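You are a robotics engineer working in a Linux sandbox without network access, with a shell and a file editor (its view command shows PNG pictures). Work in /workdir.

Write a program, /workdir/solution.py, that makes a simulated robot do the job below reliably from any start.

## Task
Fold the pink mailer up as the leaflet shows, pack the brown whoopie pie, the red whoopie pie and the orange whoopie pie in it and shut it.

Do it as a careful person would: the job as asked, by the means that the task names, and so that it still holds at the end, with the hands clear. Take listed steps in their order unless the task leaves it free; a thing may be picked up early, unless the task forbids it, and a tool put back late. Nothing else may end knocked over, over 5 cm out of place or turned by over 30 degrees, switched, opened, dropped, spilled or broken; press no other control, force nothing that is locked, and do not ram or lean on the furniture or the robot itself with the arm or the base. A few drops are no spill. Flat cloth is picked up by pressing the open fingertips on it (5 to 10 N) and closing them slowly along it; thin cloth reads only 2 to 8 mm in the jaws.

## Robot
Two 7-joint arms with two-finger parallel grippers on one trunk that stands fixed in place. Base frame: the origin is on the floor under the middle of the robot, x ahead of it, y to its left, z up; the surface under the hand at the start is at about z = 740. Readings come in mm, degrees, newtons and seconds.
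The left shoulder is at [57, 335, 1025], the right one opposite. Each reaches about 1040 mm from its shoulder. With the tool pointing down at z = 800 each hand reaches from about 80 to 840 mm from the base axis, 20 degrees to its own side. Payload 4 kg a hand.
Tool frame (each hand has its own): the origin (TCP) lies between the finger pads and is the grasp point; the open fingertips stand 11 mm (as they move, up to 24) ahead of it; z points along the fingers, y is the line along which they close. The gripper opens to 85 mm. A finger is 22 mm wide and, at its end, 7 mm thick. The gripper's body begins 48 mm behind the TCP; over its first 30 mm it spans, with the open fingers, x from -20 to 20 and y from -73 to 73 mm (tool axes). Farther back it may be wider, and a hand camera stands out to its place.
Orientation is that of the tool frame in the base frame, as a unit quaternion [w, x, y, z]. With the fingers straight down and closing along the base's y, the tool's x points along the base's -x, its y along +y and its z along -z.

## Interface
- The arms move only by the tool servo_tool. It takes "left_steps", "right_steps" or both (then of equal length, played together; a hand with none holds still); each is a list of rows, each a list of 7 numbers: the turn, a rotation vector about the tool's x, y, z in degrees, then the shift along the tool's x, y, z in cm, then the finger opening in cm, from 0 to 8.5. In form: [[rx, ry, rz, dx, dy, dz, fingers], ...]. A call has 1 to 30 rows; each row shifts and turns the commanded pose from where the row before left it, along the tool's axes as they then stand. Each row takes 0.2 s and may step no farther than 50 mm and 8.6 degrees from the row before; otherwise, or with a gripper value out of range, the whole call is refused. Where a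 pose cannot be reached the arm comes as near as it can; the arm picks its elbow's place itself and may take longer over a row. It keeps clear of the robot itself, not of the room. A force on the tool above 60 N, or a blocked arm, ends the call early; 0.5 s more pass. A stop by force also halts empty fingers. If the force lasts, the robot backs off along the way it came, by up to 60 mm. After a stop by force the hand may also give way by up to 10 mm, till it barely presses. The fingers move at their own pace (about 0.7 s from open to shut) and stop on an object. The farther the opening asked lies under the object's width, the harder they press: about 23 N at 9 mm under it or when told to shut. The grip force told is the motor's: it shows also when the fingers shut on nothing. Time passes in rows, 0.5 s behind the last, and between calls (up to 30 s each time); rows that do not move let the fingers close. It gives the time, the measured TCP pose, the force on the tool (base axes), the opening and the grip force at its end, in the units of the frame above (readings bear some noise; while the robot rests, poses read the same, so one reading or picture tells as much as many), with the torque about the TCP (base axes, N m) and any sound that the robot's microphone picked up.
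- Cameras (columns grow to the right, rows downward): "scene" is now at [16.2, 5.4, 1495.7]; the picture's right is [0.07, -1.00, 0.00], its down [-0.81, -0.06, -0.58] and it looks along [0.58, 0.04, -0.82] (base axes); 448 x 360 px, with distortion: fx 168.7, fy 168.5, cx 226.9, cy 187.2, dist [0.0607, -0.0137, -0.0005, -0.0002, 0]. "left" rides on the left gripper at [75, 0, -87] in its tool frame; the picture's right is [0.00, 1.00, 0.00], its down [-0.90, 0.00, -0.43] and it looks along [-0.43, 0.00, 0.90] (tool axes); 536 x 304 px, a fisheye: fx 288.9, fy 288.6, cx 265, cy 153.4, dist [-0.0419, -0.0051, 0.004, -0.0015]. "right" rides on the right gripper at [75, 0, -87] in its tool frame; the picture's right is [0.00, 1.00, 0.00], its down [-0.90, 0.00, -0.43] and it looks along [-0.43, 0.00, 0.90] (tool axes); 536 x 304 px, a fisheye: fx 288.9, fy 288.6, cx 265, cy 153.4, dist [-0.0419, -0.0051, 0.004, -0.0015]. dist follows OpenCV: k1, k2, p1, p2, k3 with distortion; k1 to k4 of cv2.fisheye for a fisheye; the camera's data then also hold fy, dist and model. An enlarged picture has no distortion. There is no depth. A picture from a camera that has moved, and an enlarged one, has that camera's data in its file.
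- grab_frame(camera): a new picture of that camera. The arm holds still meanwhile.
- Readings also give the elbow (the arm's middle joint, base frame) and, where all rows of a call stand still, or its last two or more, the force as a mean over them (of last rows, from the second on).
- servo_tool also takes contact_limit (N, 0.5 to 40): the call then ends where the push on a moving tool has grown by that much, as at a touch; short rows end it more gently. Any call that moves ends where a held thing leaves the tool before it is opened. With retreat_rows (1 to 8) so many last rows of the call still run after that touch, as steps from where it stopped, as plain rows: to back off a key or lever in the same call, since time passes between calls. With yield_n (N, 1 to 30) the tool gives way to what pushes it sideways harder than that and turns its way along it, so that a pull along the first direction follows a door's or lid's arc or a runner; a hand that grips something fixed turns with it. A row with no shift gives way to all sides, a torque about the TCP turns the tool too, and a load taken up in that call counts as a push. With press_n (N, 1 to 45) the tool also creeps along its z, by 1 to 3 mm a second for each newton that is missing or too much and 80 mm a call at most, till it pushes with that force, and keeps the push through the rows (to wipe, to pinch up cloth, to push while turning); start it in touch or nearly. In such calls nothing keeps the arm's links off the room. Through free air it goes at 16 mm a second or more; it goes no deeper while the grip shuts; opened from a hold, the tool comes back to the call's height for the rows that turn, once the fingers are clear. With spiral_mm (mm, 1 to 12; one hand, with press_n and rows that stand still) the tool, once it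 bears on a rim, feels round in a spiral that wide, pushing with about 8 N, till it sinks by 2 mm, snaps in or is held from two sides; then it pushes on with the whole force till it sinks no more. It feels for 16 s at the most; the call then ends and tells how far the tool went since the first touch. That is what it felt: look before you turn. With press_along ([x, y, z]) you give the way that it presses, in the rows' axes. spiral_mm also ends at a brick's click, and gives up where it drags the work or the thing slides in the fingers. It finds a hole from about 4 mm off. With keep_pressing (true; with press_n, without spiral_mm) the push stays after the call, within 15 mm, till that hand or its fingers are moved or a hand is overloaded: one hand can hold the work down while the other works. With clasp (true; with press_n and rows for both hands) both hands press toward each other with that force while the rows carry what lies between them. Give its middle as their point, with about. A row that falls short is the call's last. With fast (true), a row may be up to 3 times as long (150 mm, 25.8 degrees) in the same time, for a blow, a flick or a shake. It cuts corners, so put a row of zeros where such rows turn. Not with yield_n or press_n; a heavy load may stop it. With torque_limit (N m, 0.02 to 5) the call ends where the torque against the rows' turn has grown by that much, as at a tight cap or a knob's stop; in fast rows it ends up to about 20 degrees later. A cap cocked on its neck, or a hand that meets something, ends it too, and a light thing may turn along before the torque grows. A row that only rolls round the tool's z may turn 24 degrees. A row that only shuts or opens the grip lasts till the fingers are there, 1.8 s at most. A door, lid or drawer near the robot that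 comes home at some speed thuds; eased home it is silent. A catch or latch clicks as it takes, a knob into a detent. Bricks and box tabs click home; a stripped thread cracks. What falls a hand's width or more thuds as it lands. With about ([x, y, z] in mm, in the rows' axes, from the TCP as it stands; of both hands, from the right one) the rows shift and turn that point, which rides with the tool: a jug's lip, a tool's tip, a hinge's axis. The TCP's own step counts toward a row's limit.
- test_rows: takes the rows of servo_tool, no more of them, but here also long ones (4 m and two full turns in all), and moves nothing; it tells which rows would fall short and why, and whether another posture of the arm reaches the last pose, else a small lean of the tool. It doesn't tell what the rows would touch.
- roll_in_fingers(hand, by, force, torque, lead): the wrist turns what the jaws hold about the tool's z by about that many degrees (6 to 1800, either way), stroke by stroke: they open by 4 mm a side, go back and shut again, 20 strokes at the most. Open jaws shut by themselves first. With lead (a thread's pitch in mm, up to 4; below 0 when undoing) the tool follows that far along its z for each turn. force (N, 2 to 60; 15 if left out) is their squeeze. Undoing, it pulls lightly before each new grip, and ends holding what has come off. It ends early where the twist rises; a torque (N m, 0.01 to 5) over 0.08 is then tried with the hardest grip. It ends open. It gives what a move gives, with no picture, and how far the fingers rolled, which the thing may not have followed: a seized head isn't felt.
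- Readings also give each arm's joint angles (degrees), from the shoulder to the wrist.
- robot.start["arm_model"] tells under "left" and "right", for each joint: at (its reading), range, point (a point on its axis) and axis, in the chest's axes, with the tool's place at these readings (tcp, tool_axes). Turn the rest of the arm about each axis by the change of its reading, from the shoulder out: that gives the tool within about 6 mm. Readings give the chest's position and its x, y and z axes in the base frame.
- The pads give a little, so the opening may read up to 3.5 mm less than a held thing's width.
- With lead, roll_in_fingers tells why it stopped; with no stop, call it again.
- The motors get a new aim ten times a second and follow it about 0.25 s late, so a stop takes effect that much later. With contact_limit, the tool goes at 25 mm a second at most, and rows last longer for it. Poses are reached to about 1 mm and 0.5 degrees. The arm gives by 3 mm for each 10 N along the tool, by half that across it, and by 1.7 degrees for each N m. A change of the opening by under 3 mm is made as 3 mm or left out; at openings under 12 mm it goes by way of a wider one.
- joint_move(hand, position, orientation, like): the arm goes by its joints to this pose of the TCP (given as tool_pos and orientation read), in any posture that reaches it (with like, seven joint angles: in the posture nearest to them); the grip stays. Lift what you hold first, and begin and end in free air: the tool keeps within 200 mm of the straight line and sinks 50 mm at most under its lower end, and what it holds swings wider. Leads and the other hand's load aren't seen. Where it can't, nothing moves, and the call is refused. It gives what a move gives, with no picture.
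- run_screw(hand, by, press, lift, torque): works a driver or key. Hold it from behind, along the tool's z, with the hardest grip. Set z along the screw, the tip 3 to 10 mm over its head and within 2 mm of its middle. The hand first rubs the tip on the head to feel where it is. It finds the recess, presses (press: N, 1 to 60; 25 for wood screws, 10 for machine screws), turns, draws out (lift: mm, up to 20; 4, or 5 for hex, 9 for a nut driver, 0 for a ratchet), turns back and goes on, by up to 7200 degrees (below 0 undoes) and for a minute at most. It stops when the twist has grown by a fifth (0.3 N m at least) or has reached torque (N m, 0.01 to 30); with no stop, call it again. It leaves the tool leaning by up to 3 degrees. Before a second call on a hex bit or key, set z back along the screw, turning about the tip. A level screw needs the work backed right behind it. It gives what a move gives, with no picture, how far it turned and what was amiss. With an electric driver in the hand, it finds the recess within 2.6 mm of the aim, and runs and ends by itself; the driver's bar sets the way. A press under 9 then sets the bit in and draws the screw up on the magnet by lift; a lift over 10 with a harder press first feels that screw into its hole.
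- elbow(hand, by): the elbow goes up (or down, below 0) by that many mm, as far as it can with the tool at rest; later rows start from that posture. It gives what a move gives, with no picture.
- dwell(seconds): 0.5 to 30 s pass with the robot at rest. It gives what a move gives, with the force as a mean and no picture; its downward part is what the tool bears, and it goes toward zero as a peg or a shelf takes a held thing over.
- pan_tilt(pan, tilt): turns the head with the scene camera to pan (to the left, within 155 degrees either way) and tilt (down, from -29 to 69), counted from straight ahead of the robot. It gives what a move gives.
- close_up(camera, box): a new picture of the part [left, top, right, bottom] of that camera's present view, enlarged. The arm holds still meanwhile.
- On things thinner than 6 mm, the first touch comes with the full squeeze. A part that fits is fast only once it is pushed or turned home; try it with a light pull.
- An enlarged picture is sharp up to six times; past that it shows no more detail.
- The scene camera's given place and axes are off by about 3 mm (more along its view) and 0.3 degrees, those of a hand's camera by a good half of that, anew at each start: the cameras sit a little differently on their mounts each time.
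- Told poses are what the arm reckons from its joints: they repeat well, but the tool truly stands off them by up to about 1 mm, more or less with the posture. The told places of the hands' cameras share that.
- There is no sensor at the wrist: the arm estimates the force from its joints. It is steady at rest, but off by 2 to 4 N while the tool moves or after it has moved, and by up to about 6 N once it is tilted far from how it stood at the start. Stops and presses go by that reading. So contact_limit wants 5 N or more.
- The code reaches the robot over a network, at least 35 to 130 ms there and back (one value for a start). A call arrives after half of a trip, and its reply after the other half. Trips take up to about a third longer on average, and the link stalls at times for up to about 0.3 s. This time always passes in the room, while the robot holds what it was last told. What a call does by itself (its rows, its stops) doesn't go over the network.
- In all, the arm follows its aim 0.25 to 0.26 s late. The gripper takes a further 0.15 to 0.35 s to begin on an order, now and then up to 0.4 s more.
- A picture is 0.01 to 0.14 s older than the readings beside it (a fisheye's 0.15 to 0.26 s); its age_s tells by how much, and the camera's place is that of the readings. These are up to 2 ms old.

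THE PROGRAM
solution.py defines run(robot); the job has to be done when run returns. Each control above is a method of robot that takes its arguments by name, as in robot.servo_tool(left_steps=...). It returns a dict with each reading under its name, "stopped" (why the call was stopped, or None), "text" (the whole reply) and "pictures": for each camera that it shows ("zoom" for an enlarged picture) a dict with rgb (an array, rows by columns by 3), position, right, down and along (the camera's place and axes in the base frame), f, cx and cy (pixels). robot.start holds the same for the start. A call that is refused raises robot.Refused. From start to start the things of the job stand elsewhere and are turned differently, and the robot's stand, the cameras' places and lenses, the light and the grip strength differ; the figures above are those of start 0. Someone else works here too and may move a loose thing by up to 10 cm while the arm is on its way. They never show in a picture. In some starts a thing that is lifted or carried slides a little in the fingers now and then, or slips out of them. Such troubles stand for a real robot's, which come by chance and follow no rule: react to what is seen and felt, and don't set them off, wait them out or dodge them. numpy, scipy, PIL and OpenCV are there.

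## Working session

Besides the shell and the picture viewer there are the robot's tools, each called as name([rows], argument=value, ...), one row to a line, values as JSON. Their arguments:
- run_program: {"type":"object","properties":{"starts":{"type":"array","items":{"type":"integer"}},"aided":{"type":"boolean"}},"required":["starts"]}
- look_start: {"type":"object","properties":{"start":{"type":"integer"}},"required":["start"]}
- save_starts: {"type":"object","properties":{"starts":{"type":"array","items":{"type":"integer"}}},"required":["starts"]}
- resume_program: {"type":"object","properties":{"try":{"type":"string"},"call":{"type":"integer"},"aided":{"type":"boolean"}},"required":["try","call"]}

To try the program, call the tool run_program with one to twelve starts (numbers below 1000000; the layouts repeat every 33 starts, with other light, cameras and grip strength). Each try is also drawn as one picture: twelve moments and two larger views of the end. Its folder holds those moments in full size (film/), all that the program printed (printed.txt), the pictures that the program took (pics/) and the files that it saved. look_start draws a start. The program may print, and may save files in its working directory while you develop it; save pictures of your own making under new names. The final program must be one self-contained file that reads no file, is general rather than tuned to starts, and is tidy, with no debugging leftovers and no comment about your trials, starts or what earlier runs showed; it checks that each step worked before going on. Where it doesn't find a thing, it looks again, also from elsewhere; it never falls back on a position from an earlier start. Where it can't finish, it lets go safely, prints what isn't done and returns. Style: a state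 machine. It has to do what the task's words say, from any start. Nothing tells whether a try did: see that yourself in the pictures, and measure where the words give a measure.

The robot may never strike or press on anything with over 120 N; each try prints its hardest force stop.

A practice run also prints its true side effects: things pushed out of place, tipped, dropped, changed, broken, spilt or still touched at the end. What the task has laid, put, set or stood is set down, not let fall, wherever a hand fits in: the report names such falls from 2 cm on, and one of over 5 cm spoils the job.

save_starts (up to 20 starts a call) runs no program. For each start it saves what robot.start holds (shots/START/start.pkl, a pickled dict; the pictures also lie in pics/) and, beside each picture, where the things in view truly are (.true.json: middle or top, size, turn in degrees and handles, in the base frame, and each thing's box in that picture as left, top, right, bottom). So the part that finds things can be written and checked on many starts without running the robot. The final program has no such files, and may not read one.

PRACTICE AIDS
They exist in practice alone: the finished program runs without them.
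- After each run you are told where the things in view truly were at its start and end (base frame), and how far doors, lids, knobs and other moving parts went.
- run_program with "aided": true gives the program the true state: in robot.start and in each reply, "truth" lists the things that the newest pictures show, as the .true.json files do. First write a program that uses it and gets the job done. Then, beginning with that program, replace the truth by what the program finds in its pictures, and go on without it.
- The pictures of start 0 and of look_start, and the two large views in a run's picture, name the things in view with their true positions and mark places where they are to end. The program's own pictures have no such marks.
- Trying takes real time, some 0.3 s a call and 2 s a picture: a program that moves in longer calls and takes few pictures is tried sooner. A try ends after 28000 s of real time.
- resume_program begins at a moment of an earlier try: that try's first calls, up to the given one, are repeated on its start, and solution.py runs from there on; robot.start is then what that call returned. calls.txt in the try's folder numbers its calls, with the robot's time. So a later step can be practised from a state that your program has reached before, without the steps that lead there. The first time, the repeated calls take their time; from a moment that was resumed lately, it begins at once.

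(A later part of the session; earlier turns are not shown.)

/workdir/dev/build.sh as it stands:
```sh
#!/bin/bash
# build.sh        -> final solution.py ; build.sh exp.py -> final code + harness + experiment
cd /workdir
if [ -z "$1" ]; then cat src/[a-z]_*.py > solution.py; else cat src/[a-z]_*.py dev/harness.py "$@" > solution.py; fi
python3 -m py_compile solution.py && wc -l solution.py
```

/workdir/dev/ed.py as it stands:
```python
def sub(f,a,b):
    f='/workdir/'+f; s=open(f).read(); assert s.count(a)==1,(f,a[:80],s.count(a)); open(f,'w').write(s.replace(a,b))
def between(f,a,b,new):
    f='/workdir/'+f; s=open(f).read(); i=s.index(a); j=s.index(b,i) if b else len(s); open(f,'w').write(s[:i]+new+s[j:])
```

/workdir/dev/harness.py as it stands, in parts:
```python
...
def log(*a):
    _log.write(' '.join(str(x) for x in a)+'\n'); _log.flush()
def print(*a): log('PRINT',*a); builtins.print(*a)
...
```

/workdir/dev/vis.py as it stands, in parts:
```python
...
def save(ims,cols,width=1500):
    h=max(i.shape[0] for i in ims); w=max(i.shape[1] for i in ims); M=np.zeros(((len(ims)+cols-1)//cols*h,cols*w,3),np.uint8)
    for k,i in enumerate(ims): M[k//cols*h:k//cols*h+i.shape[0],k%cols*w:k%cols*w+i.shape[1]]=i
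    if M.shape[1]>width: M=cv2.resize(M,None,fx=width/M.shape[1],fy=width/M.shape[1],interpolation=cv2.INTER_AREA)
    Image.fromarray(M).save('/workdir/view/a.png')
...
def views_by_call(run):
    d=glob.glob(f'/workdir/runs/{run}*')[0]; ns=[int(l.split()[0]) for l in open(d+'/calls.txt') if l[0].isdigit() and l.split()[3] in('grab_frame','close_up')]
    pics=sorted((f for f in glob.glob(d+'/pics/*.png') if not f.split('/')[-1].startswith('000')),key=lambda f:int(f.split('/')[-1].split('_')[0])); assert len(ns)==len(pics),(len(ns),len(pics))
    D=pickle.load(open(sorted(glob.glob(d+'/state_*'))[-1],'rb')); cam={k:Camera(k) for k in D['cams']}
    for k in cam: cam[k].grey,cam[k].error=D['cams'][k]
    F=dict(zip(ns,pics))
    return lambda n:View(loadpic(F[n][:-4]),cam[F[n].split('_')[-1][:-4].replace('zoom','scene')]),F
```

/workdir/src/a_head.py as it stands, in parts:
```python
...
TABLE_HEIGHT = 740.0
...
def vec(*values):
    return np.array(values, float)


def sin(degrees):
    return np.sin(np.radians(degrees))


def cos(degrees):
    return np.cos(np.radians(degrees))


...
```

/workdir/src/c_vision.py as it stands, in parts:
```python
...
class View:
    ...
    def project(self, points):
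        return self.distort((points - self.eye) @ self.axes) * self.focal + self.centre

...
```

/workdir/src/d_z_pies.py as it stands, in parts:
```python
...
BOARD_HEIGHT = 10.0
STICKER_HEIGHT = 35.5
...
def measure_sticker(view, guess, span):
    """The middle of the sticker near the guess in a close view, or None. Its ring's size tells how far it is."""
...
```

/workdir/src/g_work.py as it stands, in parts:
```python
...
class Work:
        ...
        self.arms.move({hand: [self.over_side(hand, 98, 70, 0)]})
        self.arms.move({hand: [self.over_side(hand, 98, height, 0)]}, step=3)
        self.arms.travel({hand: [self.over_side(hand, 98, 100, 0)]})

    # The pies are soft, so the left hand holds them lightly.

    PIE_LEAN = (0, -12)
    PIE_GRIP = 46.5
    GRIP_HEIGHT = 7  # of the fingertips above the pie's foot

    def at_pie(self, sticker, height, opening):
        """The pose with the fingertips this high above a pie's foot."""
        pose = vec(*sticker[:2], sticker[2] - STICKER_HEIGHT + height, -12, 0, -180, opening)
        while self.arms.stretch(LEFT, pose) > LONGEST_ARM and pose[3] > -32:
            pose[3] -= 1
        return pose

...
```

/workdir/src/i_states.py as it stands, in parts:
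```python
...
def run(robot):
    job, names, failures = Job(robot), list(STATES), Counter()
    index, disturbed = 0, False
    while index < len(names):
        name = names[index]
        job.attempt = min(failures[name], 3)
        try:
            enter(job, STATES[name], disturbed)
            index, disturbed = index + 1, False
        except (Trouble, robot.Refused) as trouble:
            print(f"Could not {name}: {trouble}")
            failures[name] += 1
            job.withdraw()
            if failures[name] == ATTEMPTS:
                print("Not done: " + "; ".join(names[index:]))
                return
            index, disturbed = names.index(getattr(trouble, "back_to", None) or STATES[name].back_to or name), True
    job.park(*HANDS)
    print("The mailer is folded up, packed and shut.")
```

```bash
cd /workdir && cat src/c_vision.py; sed -n 20,60p dev/vis.py
```

```text
# ---------------------------------------------------------------------------------------------------
# Pictures, and fitting the mailer to them
# ---------------------------------------------------------------------------------------------------

PINK = 0.22  # (red + blue) / 2 over green, less one, of the card once the table is made grey


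def table_colour(rgb):
    """The commonest bright, nearly grey colour of a picture."""
    pixels = cv2.blur(rgb.astype(np.float32), (5, 5))[::2, ::2].reshape(-1, 3) + 1
    tint = np.log(pixels[:, (0, 2)] / pixels[:, 1:2])
    usable = (pixels[:, 1] > 0.6 * np.percentile(pixels[:, 1], 95)) & (np.abs(tint).max(1) < 0.25)
    if usable.sum() < 100:
        return vec(180, 180, 180)
    pixels, tint = pixels[usable], tint[usable]
    counts, reds, blues = np.histogram2d(*tint.T, bins=50, range=[(-0.25, 0.25)] * 2)
    i, j = np.unravel_index(cv2.GaussianBlur(counts, (0, 0), 1.2).argmax(), counts.shape)
    return np.median(pixels[np.abs(tint - (reds[i], blues[j])).max(1) < 0.04], axis=0)


class Camera:
    """What is learnt of a camera: its colour cast and how it sits on its mount."""

    def __init__(self, name):
        self.name = name
        self.grey = None
        self.error = np.zeros(6)  # shift (mm) and turn (degrees) in the camera's own axes
        self.doubt = vec(3, 3, 5, 0.3, 0.3, 0.3) * (1 if name == "scene" else 0.6)


class View:
    """One picture with its camera's place."""

    def __init__(self, picture, camera):
        if camera.grey is None:
            camera.grey = table_colour(picture["rgb"])
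        self.camera, self.picture = camera, picture
        self.rgb = (picture["rgb"] / camera.grey).astype(np.float32)
        self.size = vec(*self.rgb.shape[1::-1])
        self.focal = vec(picture["f"], picture.get("fy", picture["f"]))
        self.centre = vec(picture["cx"], picture["cy"]) - 0.5
        self.told_axes = np.column_stack([picture[key] for key in ("right", "down", "along")])
        smooth = cv2.GaussianBlur(self.rgb, (0, 0), 0.7)
        self.magenta = (smooth[..., 0] + smooth[..., 2]) / 2 - smooth[..., 1]
        self.green = smooth[..., 1] + 0.04
        self.pinkness = self.magenta / self.green / PINK

    @property
    def eye(self):
        return self.picture["position"] + self.told_axes @ self.camera.error[:3]

    @property
    def axes(self):
        return self.told_axes @ rotation(self.camera.error[3:])

    def distort(self, q):
        """Picture coordinates, over the focal length, of directions in the camera's axes."""
        model, k = self.picture.get("model"), self.picture.get("dist")
        if model == "fisheye":
            radius = np.linalg.norm(q[..., :2], axis=-1, keepdims=True) + 1e-9
            angle = np.minimum(np.arctan2(radius, q[..., 2:]), 1.5)
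            return q[..., :2] / radius * angle * np.polyval([*k[::-1], 1], angle ** 2)
        flat = q[..., :2] / np.maximum(q[..., 2:], 1e-3)
        if model != "radial":
            return flat
        a, b = flat[..., 0], flat[..., 1]
        square = np.minimum(a * a + b * b, 4)
        gain = np.polyval([k[4], k[1], k[0], 1], square)
        return np.stack([a * gain + 2 * k[2] * a * b + k[3] * (square + 2 * a * a),
                         b * gain + k[2] * (square + 2 * b * b) + 2 * k[3] * a * b], -1)

    def project(self, points):
        return self.distort((points - self.eye) @ self.axes) * self.focal + self.centre

    def rays(self, pixels):
        """Base-frame directions through pixels."""
        wanted = (np.asarray(pixels, float) - self.centre) / self.focal
        guess = wanted.copy()
        for _ in range(12):
            radius = np.linalg.norm(guess, axis=-1, keepdims=True) + 1e-9
            depth = radius / np.tan(radius) if self.picture.get("model") == "fisheye" else np.ones_like(radius)
            q = np.concatenate([guess, depth], -1)
            guess = guess + 0.9 * (wanted - self.distort(q))
        return unit(q) @ self.axes.T

    def on_level(self, pixels, height):
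        rays = self.rays(pixels)
        return self.eye + rays * (height - self.eye[2]) / np.minimum(rays[..., 2:], -1e-3)

    def shows(self, pixels, margin=3):
        return ((pixels > margin) & (pixels < self.size - 1 - margin)).all(-1)

    @staticmethod
    def sample(layer, pixels):
        flat = pixels.reshape(-1, 2).astype(np.float32)
        padded = np.zeros((-(-max(len(flat), 1) // 1024) * 1024, 2), np.float32)
        padded[:len(flat)] = np.clip(flat, -1e4, 1e4)
        values = cv2.remap(layer, padded.reshape(-1, 1024, 2), None, cv2.INTER_LINEAR)
        return values.reshape(-1, *layer.shape[2:])[:len(flat)].reshape(pixels.shape[:-1] + layer.shape[2:])


class Edges:
    """The points of the mailer at which a view should show pink on one side only."""

    def __init__(self, view, mailer):
        panel, creased = PATTERN.panel, PATTERN.creased
        turns, eye = mailer.frames()[0][panel], view.eye
        middle = mailer.place(panel, PATTERN.point)
        outward, along = (np.einsum("nij,nj->ni", turns, v) for v in (PATTERN.outward, PATTERN.along))
        sight, normal = unit(eye - middle), turns[:, :, 2]
        across = unit(np.cross(along, sight))
        across *= np.sign((across * outward).sum(1))[:, None]
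        facing = (normal * sight).sum(1)
        offset = HALF_CARD * np.where(creased[:, None], across, np.sign(facing)[:, None] * normal)
        place = middle + offset
        distance = np.linalg.norm(place - eye, axis=1)
        pixel = view.project(place)
        band = ~creased & ((outward * sight).sum(1) > 0.55)  # the corrugated cut edge is turned to the camera
        clear = np.isinf(mailer.first_hit(eye, place + 2 * across))
        clear &= np.isinf(mailer.first_hit(eye, place + 4 * across))
        valid = view.shows(pixel) & (np.abs(facing) > 0.15) & (band | clear)
        for shift in (-3, 2.5):
            valid &= mailer.first_hit(eye, place + shift * across, panel) > distance - 3
        self.view, self.panel = view, panel[valid]
        self.point = (PATTERN.point + np.einsum("nij,ni->nj", turns, offset))[valid]
        self.pixel = pixel[valid]
        self.tangent = view.project((place + along)[valid]) - self.pixel
        step = view.project((place + across)[valid]) - self.pixel
        normal = unit(self.tangent[:, ::-1] * (1, -1))
        scale = (normal * step).sum(1)
        self.normal, self.scale = normal * np.sign(scale)[:, None], np.abs(scale)  # scale: pixels per mm

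    def measure(self, reach):
        """Look up to reach mm to either side of each point for the end of the pink."""
        view = self.view
        pitch = np.maximum(0.5, self.scale / 3)[:, None]
        half = int(np.ceil(reach * (self.scale[:, None] / pitch).max(initial=1))) + 4
        shifts = np.arange(-half, half + 1) * pitch
        pixels = self.pixel[:, None] + shifts[..., None] * self.normal[:, None]
        lanes = pixels + vec(-2, -1, 0, 1, 2)[:, None, None, None] * self.tangent[:, None]
        magenta, green = (view.sample(layer, lanes).mean(0) for layer in (view.magenta, view.green))
        inside, outside = magenta[:, :-8], np.minimum(magenta[:, 8:], magenta[:, 7:-1])
        fall = magenta[:, 3:-5] - magenta[:, 5:-3]
        gap = shifts[:, 4:-4] / self.scale[:, None]
        good = (inside > 0.45 * PINK * green[:, :-8]) & (outside < 0.5 * inside) & (fall > 0.2 * inside)
        good &= (np.abs(gap) < reach) & view.shows(pixels[:, :-8], 0) & view.shows(pixels[:, 8:], 0)
        good &= (fall >= np.roll(fall, 1, 1)) & (fall > np.roll(fall, -1, 1))
        best = np.where(good, np.abs(gap), np.inf).argmin(1)
        rows = np.arange(len(best))
        before, peak, after = (fall[rows, np.clip(best + k, 0, fall.shape[1] - 1)] for k in (-1, 0, 1))
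        fine = np.clip(0.5 * (before - after) / np.minimum(before - 2 * peak + after, -1e-6), -1, 1)
        self.found = good[rows, best]
        self.seen = self.pixel + (shifts[rows, best + 4] + fine * pitch[:, 0])[:, None] * self.normal
        return self

    def misses(self, mailer):
        """How far outside the model's edges the seen edges lie, in mm."""
        pixel = self.view.project(mailer.place(self.panel, self.point))
        return (((self.seen - pixel) * self.normal).sum(1) / self.scale)[self.found]

    def noise(self):
        return np.hypot(0.45, 0.3 / self.scale[self.found])


def fit(views, mailer, doubts, reaches=(9, 5, 3, 2), cameras=()):
    """Adjust the mailer's figures named in doubts, and the cameras' mounts, till its edges match the views.

    Returns the mailer and how uncertain each figure remains.
    """
    names = list(doubts)
    prior = np.concatenate([[doubts[name] for name in names], *(camera.doubt for camera in cameras)])
    state = np.concatenate([np.zeros(len(names)), *(camera.error for camera in cameras)])

    def apply(values):
        for k, camera in enumerate(cameras):
            camera.error = values[len(names) + 6 * k:][:6].copy()
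        return mailer.changed(dict(zip(names, values)))

    def misses(values):
        model = apply(values)
        return np.concatenate([e.misses(model) for e in edges])

    for reach in reaches:
        model = apply(state)
        edges = [Edges(view, model).measure(reach) for view in views]
        noise = np.concatenate([e.noise() for e in edges])
        miss = misses(state)
        slopes = np.column_stack([(miss - misses(state + 0.05 * step)) / 0.05 for step in np.eye(len(state))])
        step = np.zeros(len(state))
        for width in np.geomspace(reach, 0.25 * reach, 6):
            weight = 0.25 / noise ** 2 / (1 + ((miss - slopes @ step) / np.maximum(width, 1.5 * noise)) ** 2) ** 2
            information = slopes.T @ (slopes * weight[:, None]) + np.diag(prior ** -2.0)
            step = np.linalg.solve(information, slopes.T @ (weight * miss) - state / prior ** 2)
        state = state + step
    return apply(state), dict(zip(names, np.sqrt(np.diag(np.linalg.inv(information)))))


def agreement(views, mailer, reach=1.8):
    """How many edge points are seen where the model has them, and how many are in view."""
    edges = [Edges(view, mailer).measure(reach) for view in views]
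    return sum(int(e.found.sum()) for e in edges), sum(len(e.found) for e in edges)


def likeliest_fold(views, mailer, crease):
    """The mailer itself, or one with this crease at another angle that the views bear out clearly better."""
    def merit(model):
        found, shown = agreement(views, model, 3)
        return 2 * found - shown

    angles = range(-42 if crease.endswith(("ear", "lid")) else 0, 97, 4)
    best = max((mailer.folded(crease, angle) for angle in angles), key=merit)
    return best if merit(best) > merit(mailer) + 20 else mailer


def search(view, mailer, span, turn):
    """The place, within span mm and turn degrees of the mailer's, where its shape best covers the pink."""
    pink = cv2.GaussianBlur(np.clip(2 * view.pinkness - 1, -1, 1).astype(np.float32), (0, 0), 1.0)
    pink[view.green < 0.2] *= 0.3
    pink = np.pad(pink[1:-1, 1:-1], 1)
    best = mailer
    for pitch, notch in ((12, 6), (4, 2)):
        frames = best.frames()[0][PATTERN.panel]
        border = best.place(PATTERN.panel, PATTERN.point)
        outward = np.einsum("nij,nj->ni", frames, PATTERN.outward)
        inner, outer = border - 1.2 * pitch * outward, border + 1.2 * pitch * outward
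        free = np.isinf(best.first_hit(view.eye, outer))
        inner, outer = (best.local(points[free][::2]) for points in (inner, outer))
        steps = np.arange(-(span // pitch), span // pitch + 1) * pitch
        shifts = np.stack(np.meshgrid(steps, steps, 0), -1).reshape(-1, 1, 3)
        top, centre = -np.inf, best
        for yaw in centre.yaw + np.arange(-(turn // notch), turn // notch + 1) * notch:
            turned = centre.moved(centre.x, centre.y, yaw)
            inside, outside = (view.sample(pink, view.project(turned.world(points) + shifts))
                               for points in (inner, outer))
            scores = (np.minimum(inside, -outside) + 0.5 * (inside - outside)).mean(1)
            if scores.max() > top:
                top, best = scores.max(), turned.moved(*(turned.origin + shifts[scores.argmax(), 0])[:2], yaw)
        span, turn = 12, 6
    return best
def loadpic(path):
    d=json.load(open(path+'.json')); d={k:np.array(v) if isinstance(v,list) else v for k,v in d.items()}; d['rgb']=np.array(Image.open(path+'.png').convert('RGB')); return d
def views_by_call(run):
    d=glob.glob(f'/workdir/runs/{run}*')[0]; ns=[int(l.split()[0]) for l in open(d+'/calls.txt') if l[0].isdigit() and l.split()[3] in('grab_frame','close_up')]
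    pics=sorted((f for f in glob.glob(d+'/pics/*.png') if not f.split('/')[-1].startswith('000')),key=lambda f:int(f.split('/')[-1].split('_')[0])); assert len(ns)==len(pics),(len(ns),len(pics))
    D=pickle.load(open(sorted(glob.glob(d+'/state_*'))[-1],'rb')); cam={k:Camera(k) for k in D['cams']}
    for k in cam: cam[k].grey,cam[k].error=D['cams'][k]
    F=dict(zip(ns,pics))
    return lambda n:View(loadpic(F[n][:-4]),cam[F[n].split('_')[-1][:-4].replace('zoom','scene')]),F
```

```bash
cd /workdir && cat > dev/t_z.py <<'E'
import sys,glob,re
sys.path.insert(0,'dev')
from vis import *
np.set_printoptions(precision=1,suppress=True,linewidth=200)
for run in sorted(sum([glob.glob('runs/%s*'%p) for p in sys.argv[1:]],[])):
    V,F=views_by_call(run[5:])
    first=True
    for l in open(run+'/log.txt'):
        if 'home_in_on_pie' in l:
            n=int(l.split()[0]); nums=[float(x) for x in re.findall(r'-?\d+\.\d*',l)]
            got=np.array(nums[:3]); true=got-nums[3:6]
            ns=[k for k in sorted(F) if k<=n][-3:]
            vs=[V(k) for k in ns]
            if first: print(run[5:],'cam err',vs[0].camera.error,'f',vs[0].focal); first=False
            ms=[measure_sticker(v,true,6) for v in vs]
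            print('  ',*[(m-true if m is not None else None) for m in ms])
            break
E
python3 dev/t_z.py 069 068
```

```text
068_start37 cam err [-0.5  0.9  3.6 -0.2  0.1  0.2] f [288.9 288.6]
   [-1.1 -0.4  0.9] [-0.9 -0.4 -1.3] [-0.7 -0.6 -1.7]
068_start39 cam err [-1.1  0.1  0.   0.  -0.3  0.5] f [288.9 288.6]
   [-0.8  0.4  1.2] [-0.4  0.6  0. ] [-0.6  0.6 -1.2]
068_start48 cam err [-1.5 -2.5 -7.6  0.3  0.2  0.2] f [691.6 691.6]Traceback (most recent call last):
  File "/workdir/dev/t_z.py", line 15, in <module>
    ms=[measure_sticker(v,true,6) for v in vs]
        ~~~~~~~~~~~~~~~^^^^^^^^^^
  File "all.py", line 649, in measure_sticker
ValueError: operands could not be broadcast together with shapes (0,) (169,29,40,3) 
```

```bash
cd /workdir && python3 dev/t_z.py 069 068_start5 068_start6 068_start9 065_start35 065_start51
```

```text
065_start35 cam err [ 1.4 -0.2 -4.3  0.2  0.1  0.4] f [288.9 288.6]
   [-1.6  1.   1.1] [-1.5  1.2  0.1] [-1.7  1.  -0.4]
065_start51 cam err [-0.7  1.3  1.6  0.1  0.1  0.3] f [288.9 288.6]
   [0.1 0.8 2.9] [-0.8  0.6  0.6] [-1.2  0.6 -0.5]
068_start54 cam err [ 1.2  1.1  2.8  0.2 -0.1  0.4] f [288.9 288.6]
   None [-0.8  1.8 -0.2] [-1.2  1.6 -0.3]
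068_start61 cam err [ 2.3 -3.6  4.4 -0.1  0.1 -0.5] f [691.8 691.8]Traceback (most recent call last):
  File "/workdir/dev/t_z.py", line 15, in <module>
    ms=[measure_sticker(v,true,6) for v in vs]
        ~~~~~~~~~~~~~~~^^^^^^^^^^
  File "all.py", line 649, in measure_sticker
ValueError: operands could not be broadcast together with shapes (0,) (169,29,40,3) 
```

```bash
cd /workdir && sed -i 's/if k<=n\]\[-3:\]/if k<=n and "left" in F[k]][-3:]/' dev/t_z.py && python3 dev/t_z.py 069 068_start6 068_start9 2>&1 | tail -22
```

```text
068_start61 cam err [ 1.7  0.2  0.3  0.1 -0.1 -0. ] f [288.9 288.6]
Traceback (most recent call last):
  File "/workdir/dev/t_z.py", line 15, in <module>
    ms=[measure_sticker(v,true,6) for v in vs]
        ~~~~~~~~~~~~~~~^^^^^^^^^^
  File "all.py", line 649, in measure_sticker
ValueError: operands could not be broadcast together with shapes (0,) (169,29,40,3) 
```

```bash
cd /workdir && python3 dev/t_z.py 069 2>&1 | tail -22; grep calibrate runs/069*/log.txt | cut -c1-100
```

```text
069_start66 cam err [0.9 2.1 0.3 0.1 0.  0.1] f [288.9 288.6]
   [-2.1 -0.2  0.9] [-2.1  0.2 -0.4] [-2.3  0.2 -1.7]
069_start67 cam err [ 2.3 -0.3 -0.1  0.2 -0.  -0.2] f [288.9 288.6]
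   [-2.4  0.4  0.9] [-2.5  0.   0.1] [-1.9  0.6 -0.8]
069_start69 cam err [-0.3  1.3 -0.2  0.   0.2  0.2] f [288.9 288.6]
   [-0.5  1.8  0.8] [-1.8 -0.6 -0.2] [-1.6  0.2 -1.3]
069_start74 cam err [ 0.1 -1.8  5.3 -0.1  0.2  0.3] f [288.9 288.6]
   None [ 0.1 -1.4 -4.1] None
069_start75 cam err [-0.9  1.5  1.1  0.  -0.   0.1] f [288.9 288.6]
   None [-1.6  0.6  0.2] [-2.7  0.  -1. ]
069_start77 cam err [-1.  -1.3  0.9  0.1  0.2 -0.5] f [288.9 288.6]
   [-2.5 -0.8  1.3] [-2.9 -0.8 -0.1] [-2.8  0.  -1. ]
069_start78 cam err [-0.6 -0.2 -0.2  0.3 -0.1 -0.2] f [288.9 288.6]
   [-2.7  0.2  1.5] [-3.1  0.4 -0.1] [-3.4  0.2 -0.9]
069_start81 cam err [0.  0.7 0.2 0.1 0.2 0.3] f [288.9 288.6]
   [-1.   0.   0.1] [-2.   0.2 -0. ] [-2.4 -0.4 -0. ]
runs/069_start66/log.txt:   12 t25 calibrate 477 -134 -119.9 mv 0 err -0.4 -0.3 0.0 
runs/069_start66/log.txt:   63 t94 calibrate 398 -171 -90.7 mv 0 err -1.0 -0.0 -0.1 
runs/069_start67/log.txt:   12 t27 calibrate 479 -78 -103.0 mv 0 err 1.2 -0.2 -0.2 
runs/069_start67/log.txt:   63 t100 calibrate 398 -170 -89.6 mv 0 err -0.1 -0.1 0.4 
runs/069_start69/log.txt:   12 t27 calibrate 462 -63 -93.4 mv 0 err -0.4 -1.4 0.0 
runs/069_start69/log.txt:   64 t94 calibrate 396 -170 -90.1 mv 0 err -0.2 -0.8 -0.1 
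runs/069_start74/log.txt:   12 t25 calibrate 595 -218 -57.7 mv 0 err 0.4 -0.5 0.3 
runs/069_start74/log.txt:   64 t93 calibrate 448 -170 -90.3 mv 0 err -0.2 -0.1 -0.3 
runs/069_start75/log.txt:   12 t25 calibrate 566 -262 -91.1 mv 0 err 0.2 0.4 0.0 
runs/069_start75/log.txt:   48 t80 calibrate 449 -171 -89.5 mv 0 err -0.9 -0.1 0.0 
runs/069_start77/log.txt:   12 t28 calibrate 520 -105 -113.0 mv 0 err 0.5 0.5 0.0 
runs/069_start77/log.txt:   83 t120 calibrate 399 -190 -90.0 mv 0 err 0.4 -0.4 0.5 
runs/069_start78/log.txt:   12 t26 calibrate 479 -152 -124.1 mv 0 err 0.6 -1.6 -0.1 
runs/069_start78/log.txt:   63 t95 calibrate 399 -197 -89.6 mv 0 err 0.4 -1.5 0.4 
runs/069_start81/log.txt:   12 t26 calibrate 647 -191 163.4 mv 0 err 0.4 -0.3 0.2 
runs/069_start81/log.txt:   79 t120 calibrate 399 -168 -90.3 mv 0 err 0.3 0.7 -0.3 
```

```bash
cd /workdir && cat > /tmp/t.py <<'E'
import sys; sys.path.insert(0,'/workdir/dev')
from vis import *
ims=[]
for run,n,true in (('069_start74',302,(543,159,785.5)),('069_start75',323,(705,147,785.5))):
    V,F=views_by_call(run)
    ns=[k for k in sorted(F) if k<=n and 'left' in F[k]][-3:]
    for k in ns:
        v=V(k); p=v.project(np.array(true,float)); im=v.picture['rgb'].copy()
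        big=cv2.getRectSubPix(im,(120,120),tuple(map(float,p))); big=cv2.resize(big,None,fx=3,fy=3,interpolation=cv2.INTER_CUBIC)
        for a in range(0,360,30):
            q=(v.project(np.array(true,float)+11.5*vec(cos(a),sin(a),0))-p+60)*3; cv2.circle(big,tuple(q.round().astype(int)),1,(0,255,0),-1)
        ims.append(big)
save(ims,3)
E
python3 /tmp/t.py
```

```text
(no output)
```

View /workdir/view/a.png

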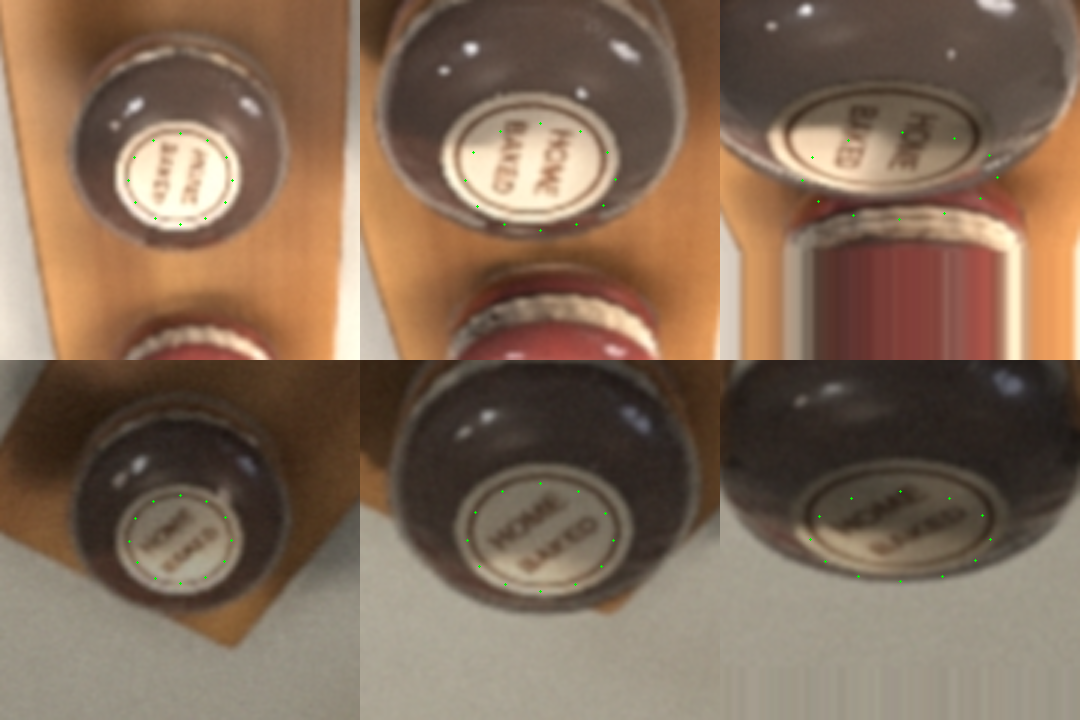

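```bash
cd /workdir && python3 - <<'E'
import sys; sys.path.insert(0,'dev')
from ed import *
sub('src/g_work.py','''        """The pose with the fingertips this high above a pie's foot."""
        pose = vec(*sticker[:2], sticker[2] - STICKER_HEIGHT + height, -12, 0, -180, opening)
''','''        """The pose with the fingertips this high above a pie's foot, which is on the board or on the table."""
        foot = sticker[2] - STICKER_HEIGHT - TABLE_HEIGHT
        foot = max(foot, BOARD_HEIGHT) if foot > 3 else 0
        pose = vec(*sticker[:2], TABLE_HEIGHT + foot + height, -12, 0, -180, opening)
''')
sub('src/g_work.py','GRIP_HEIGHT = 7 ','GRIP_HEIGHT = 6 ')
sub('src/i_states.py','except (Trouble, robot.Refused) as trouble:','except Exception as trouble:')
E
dev/build.sh dev/none.py
```

```text
1939 solution.py
```

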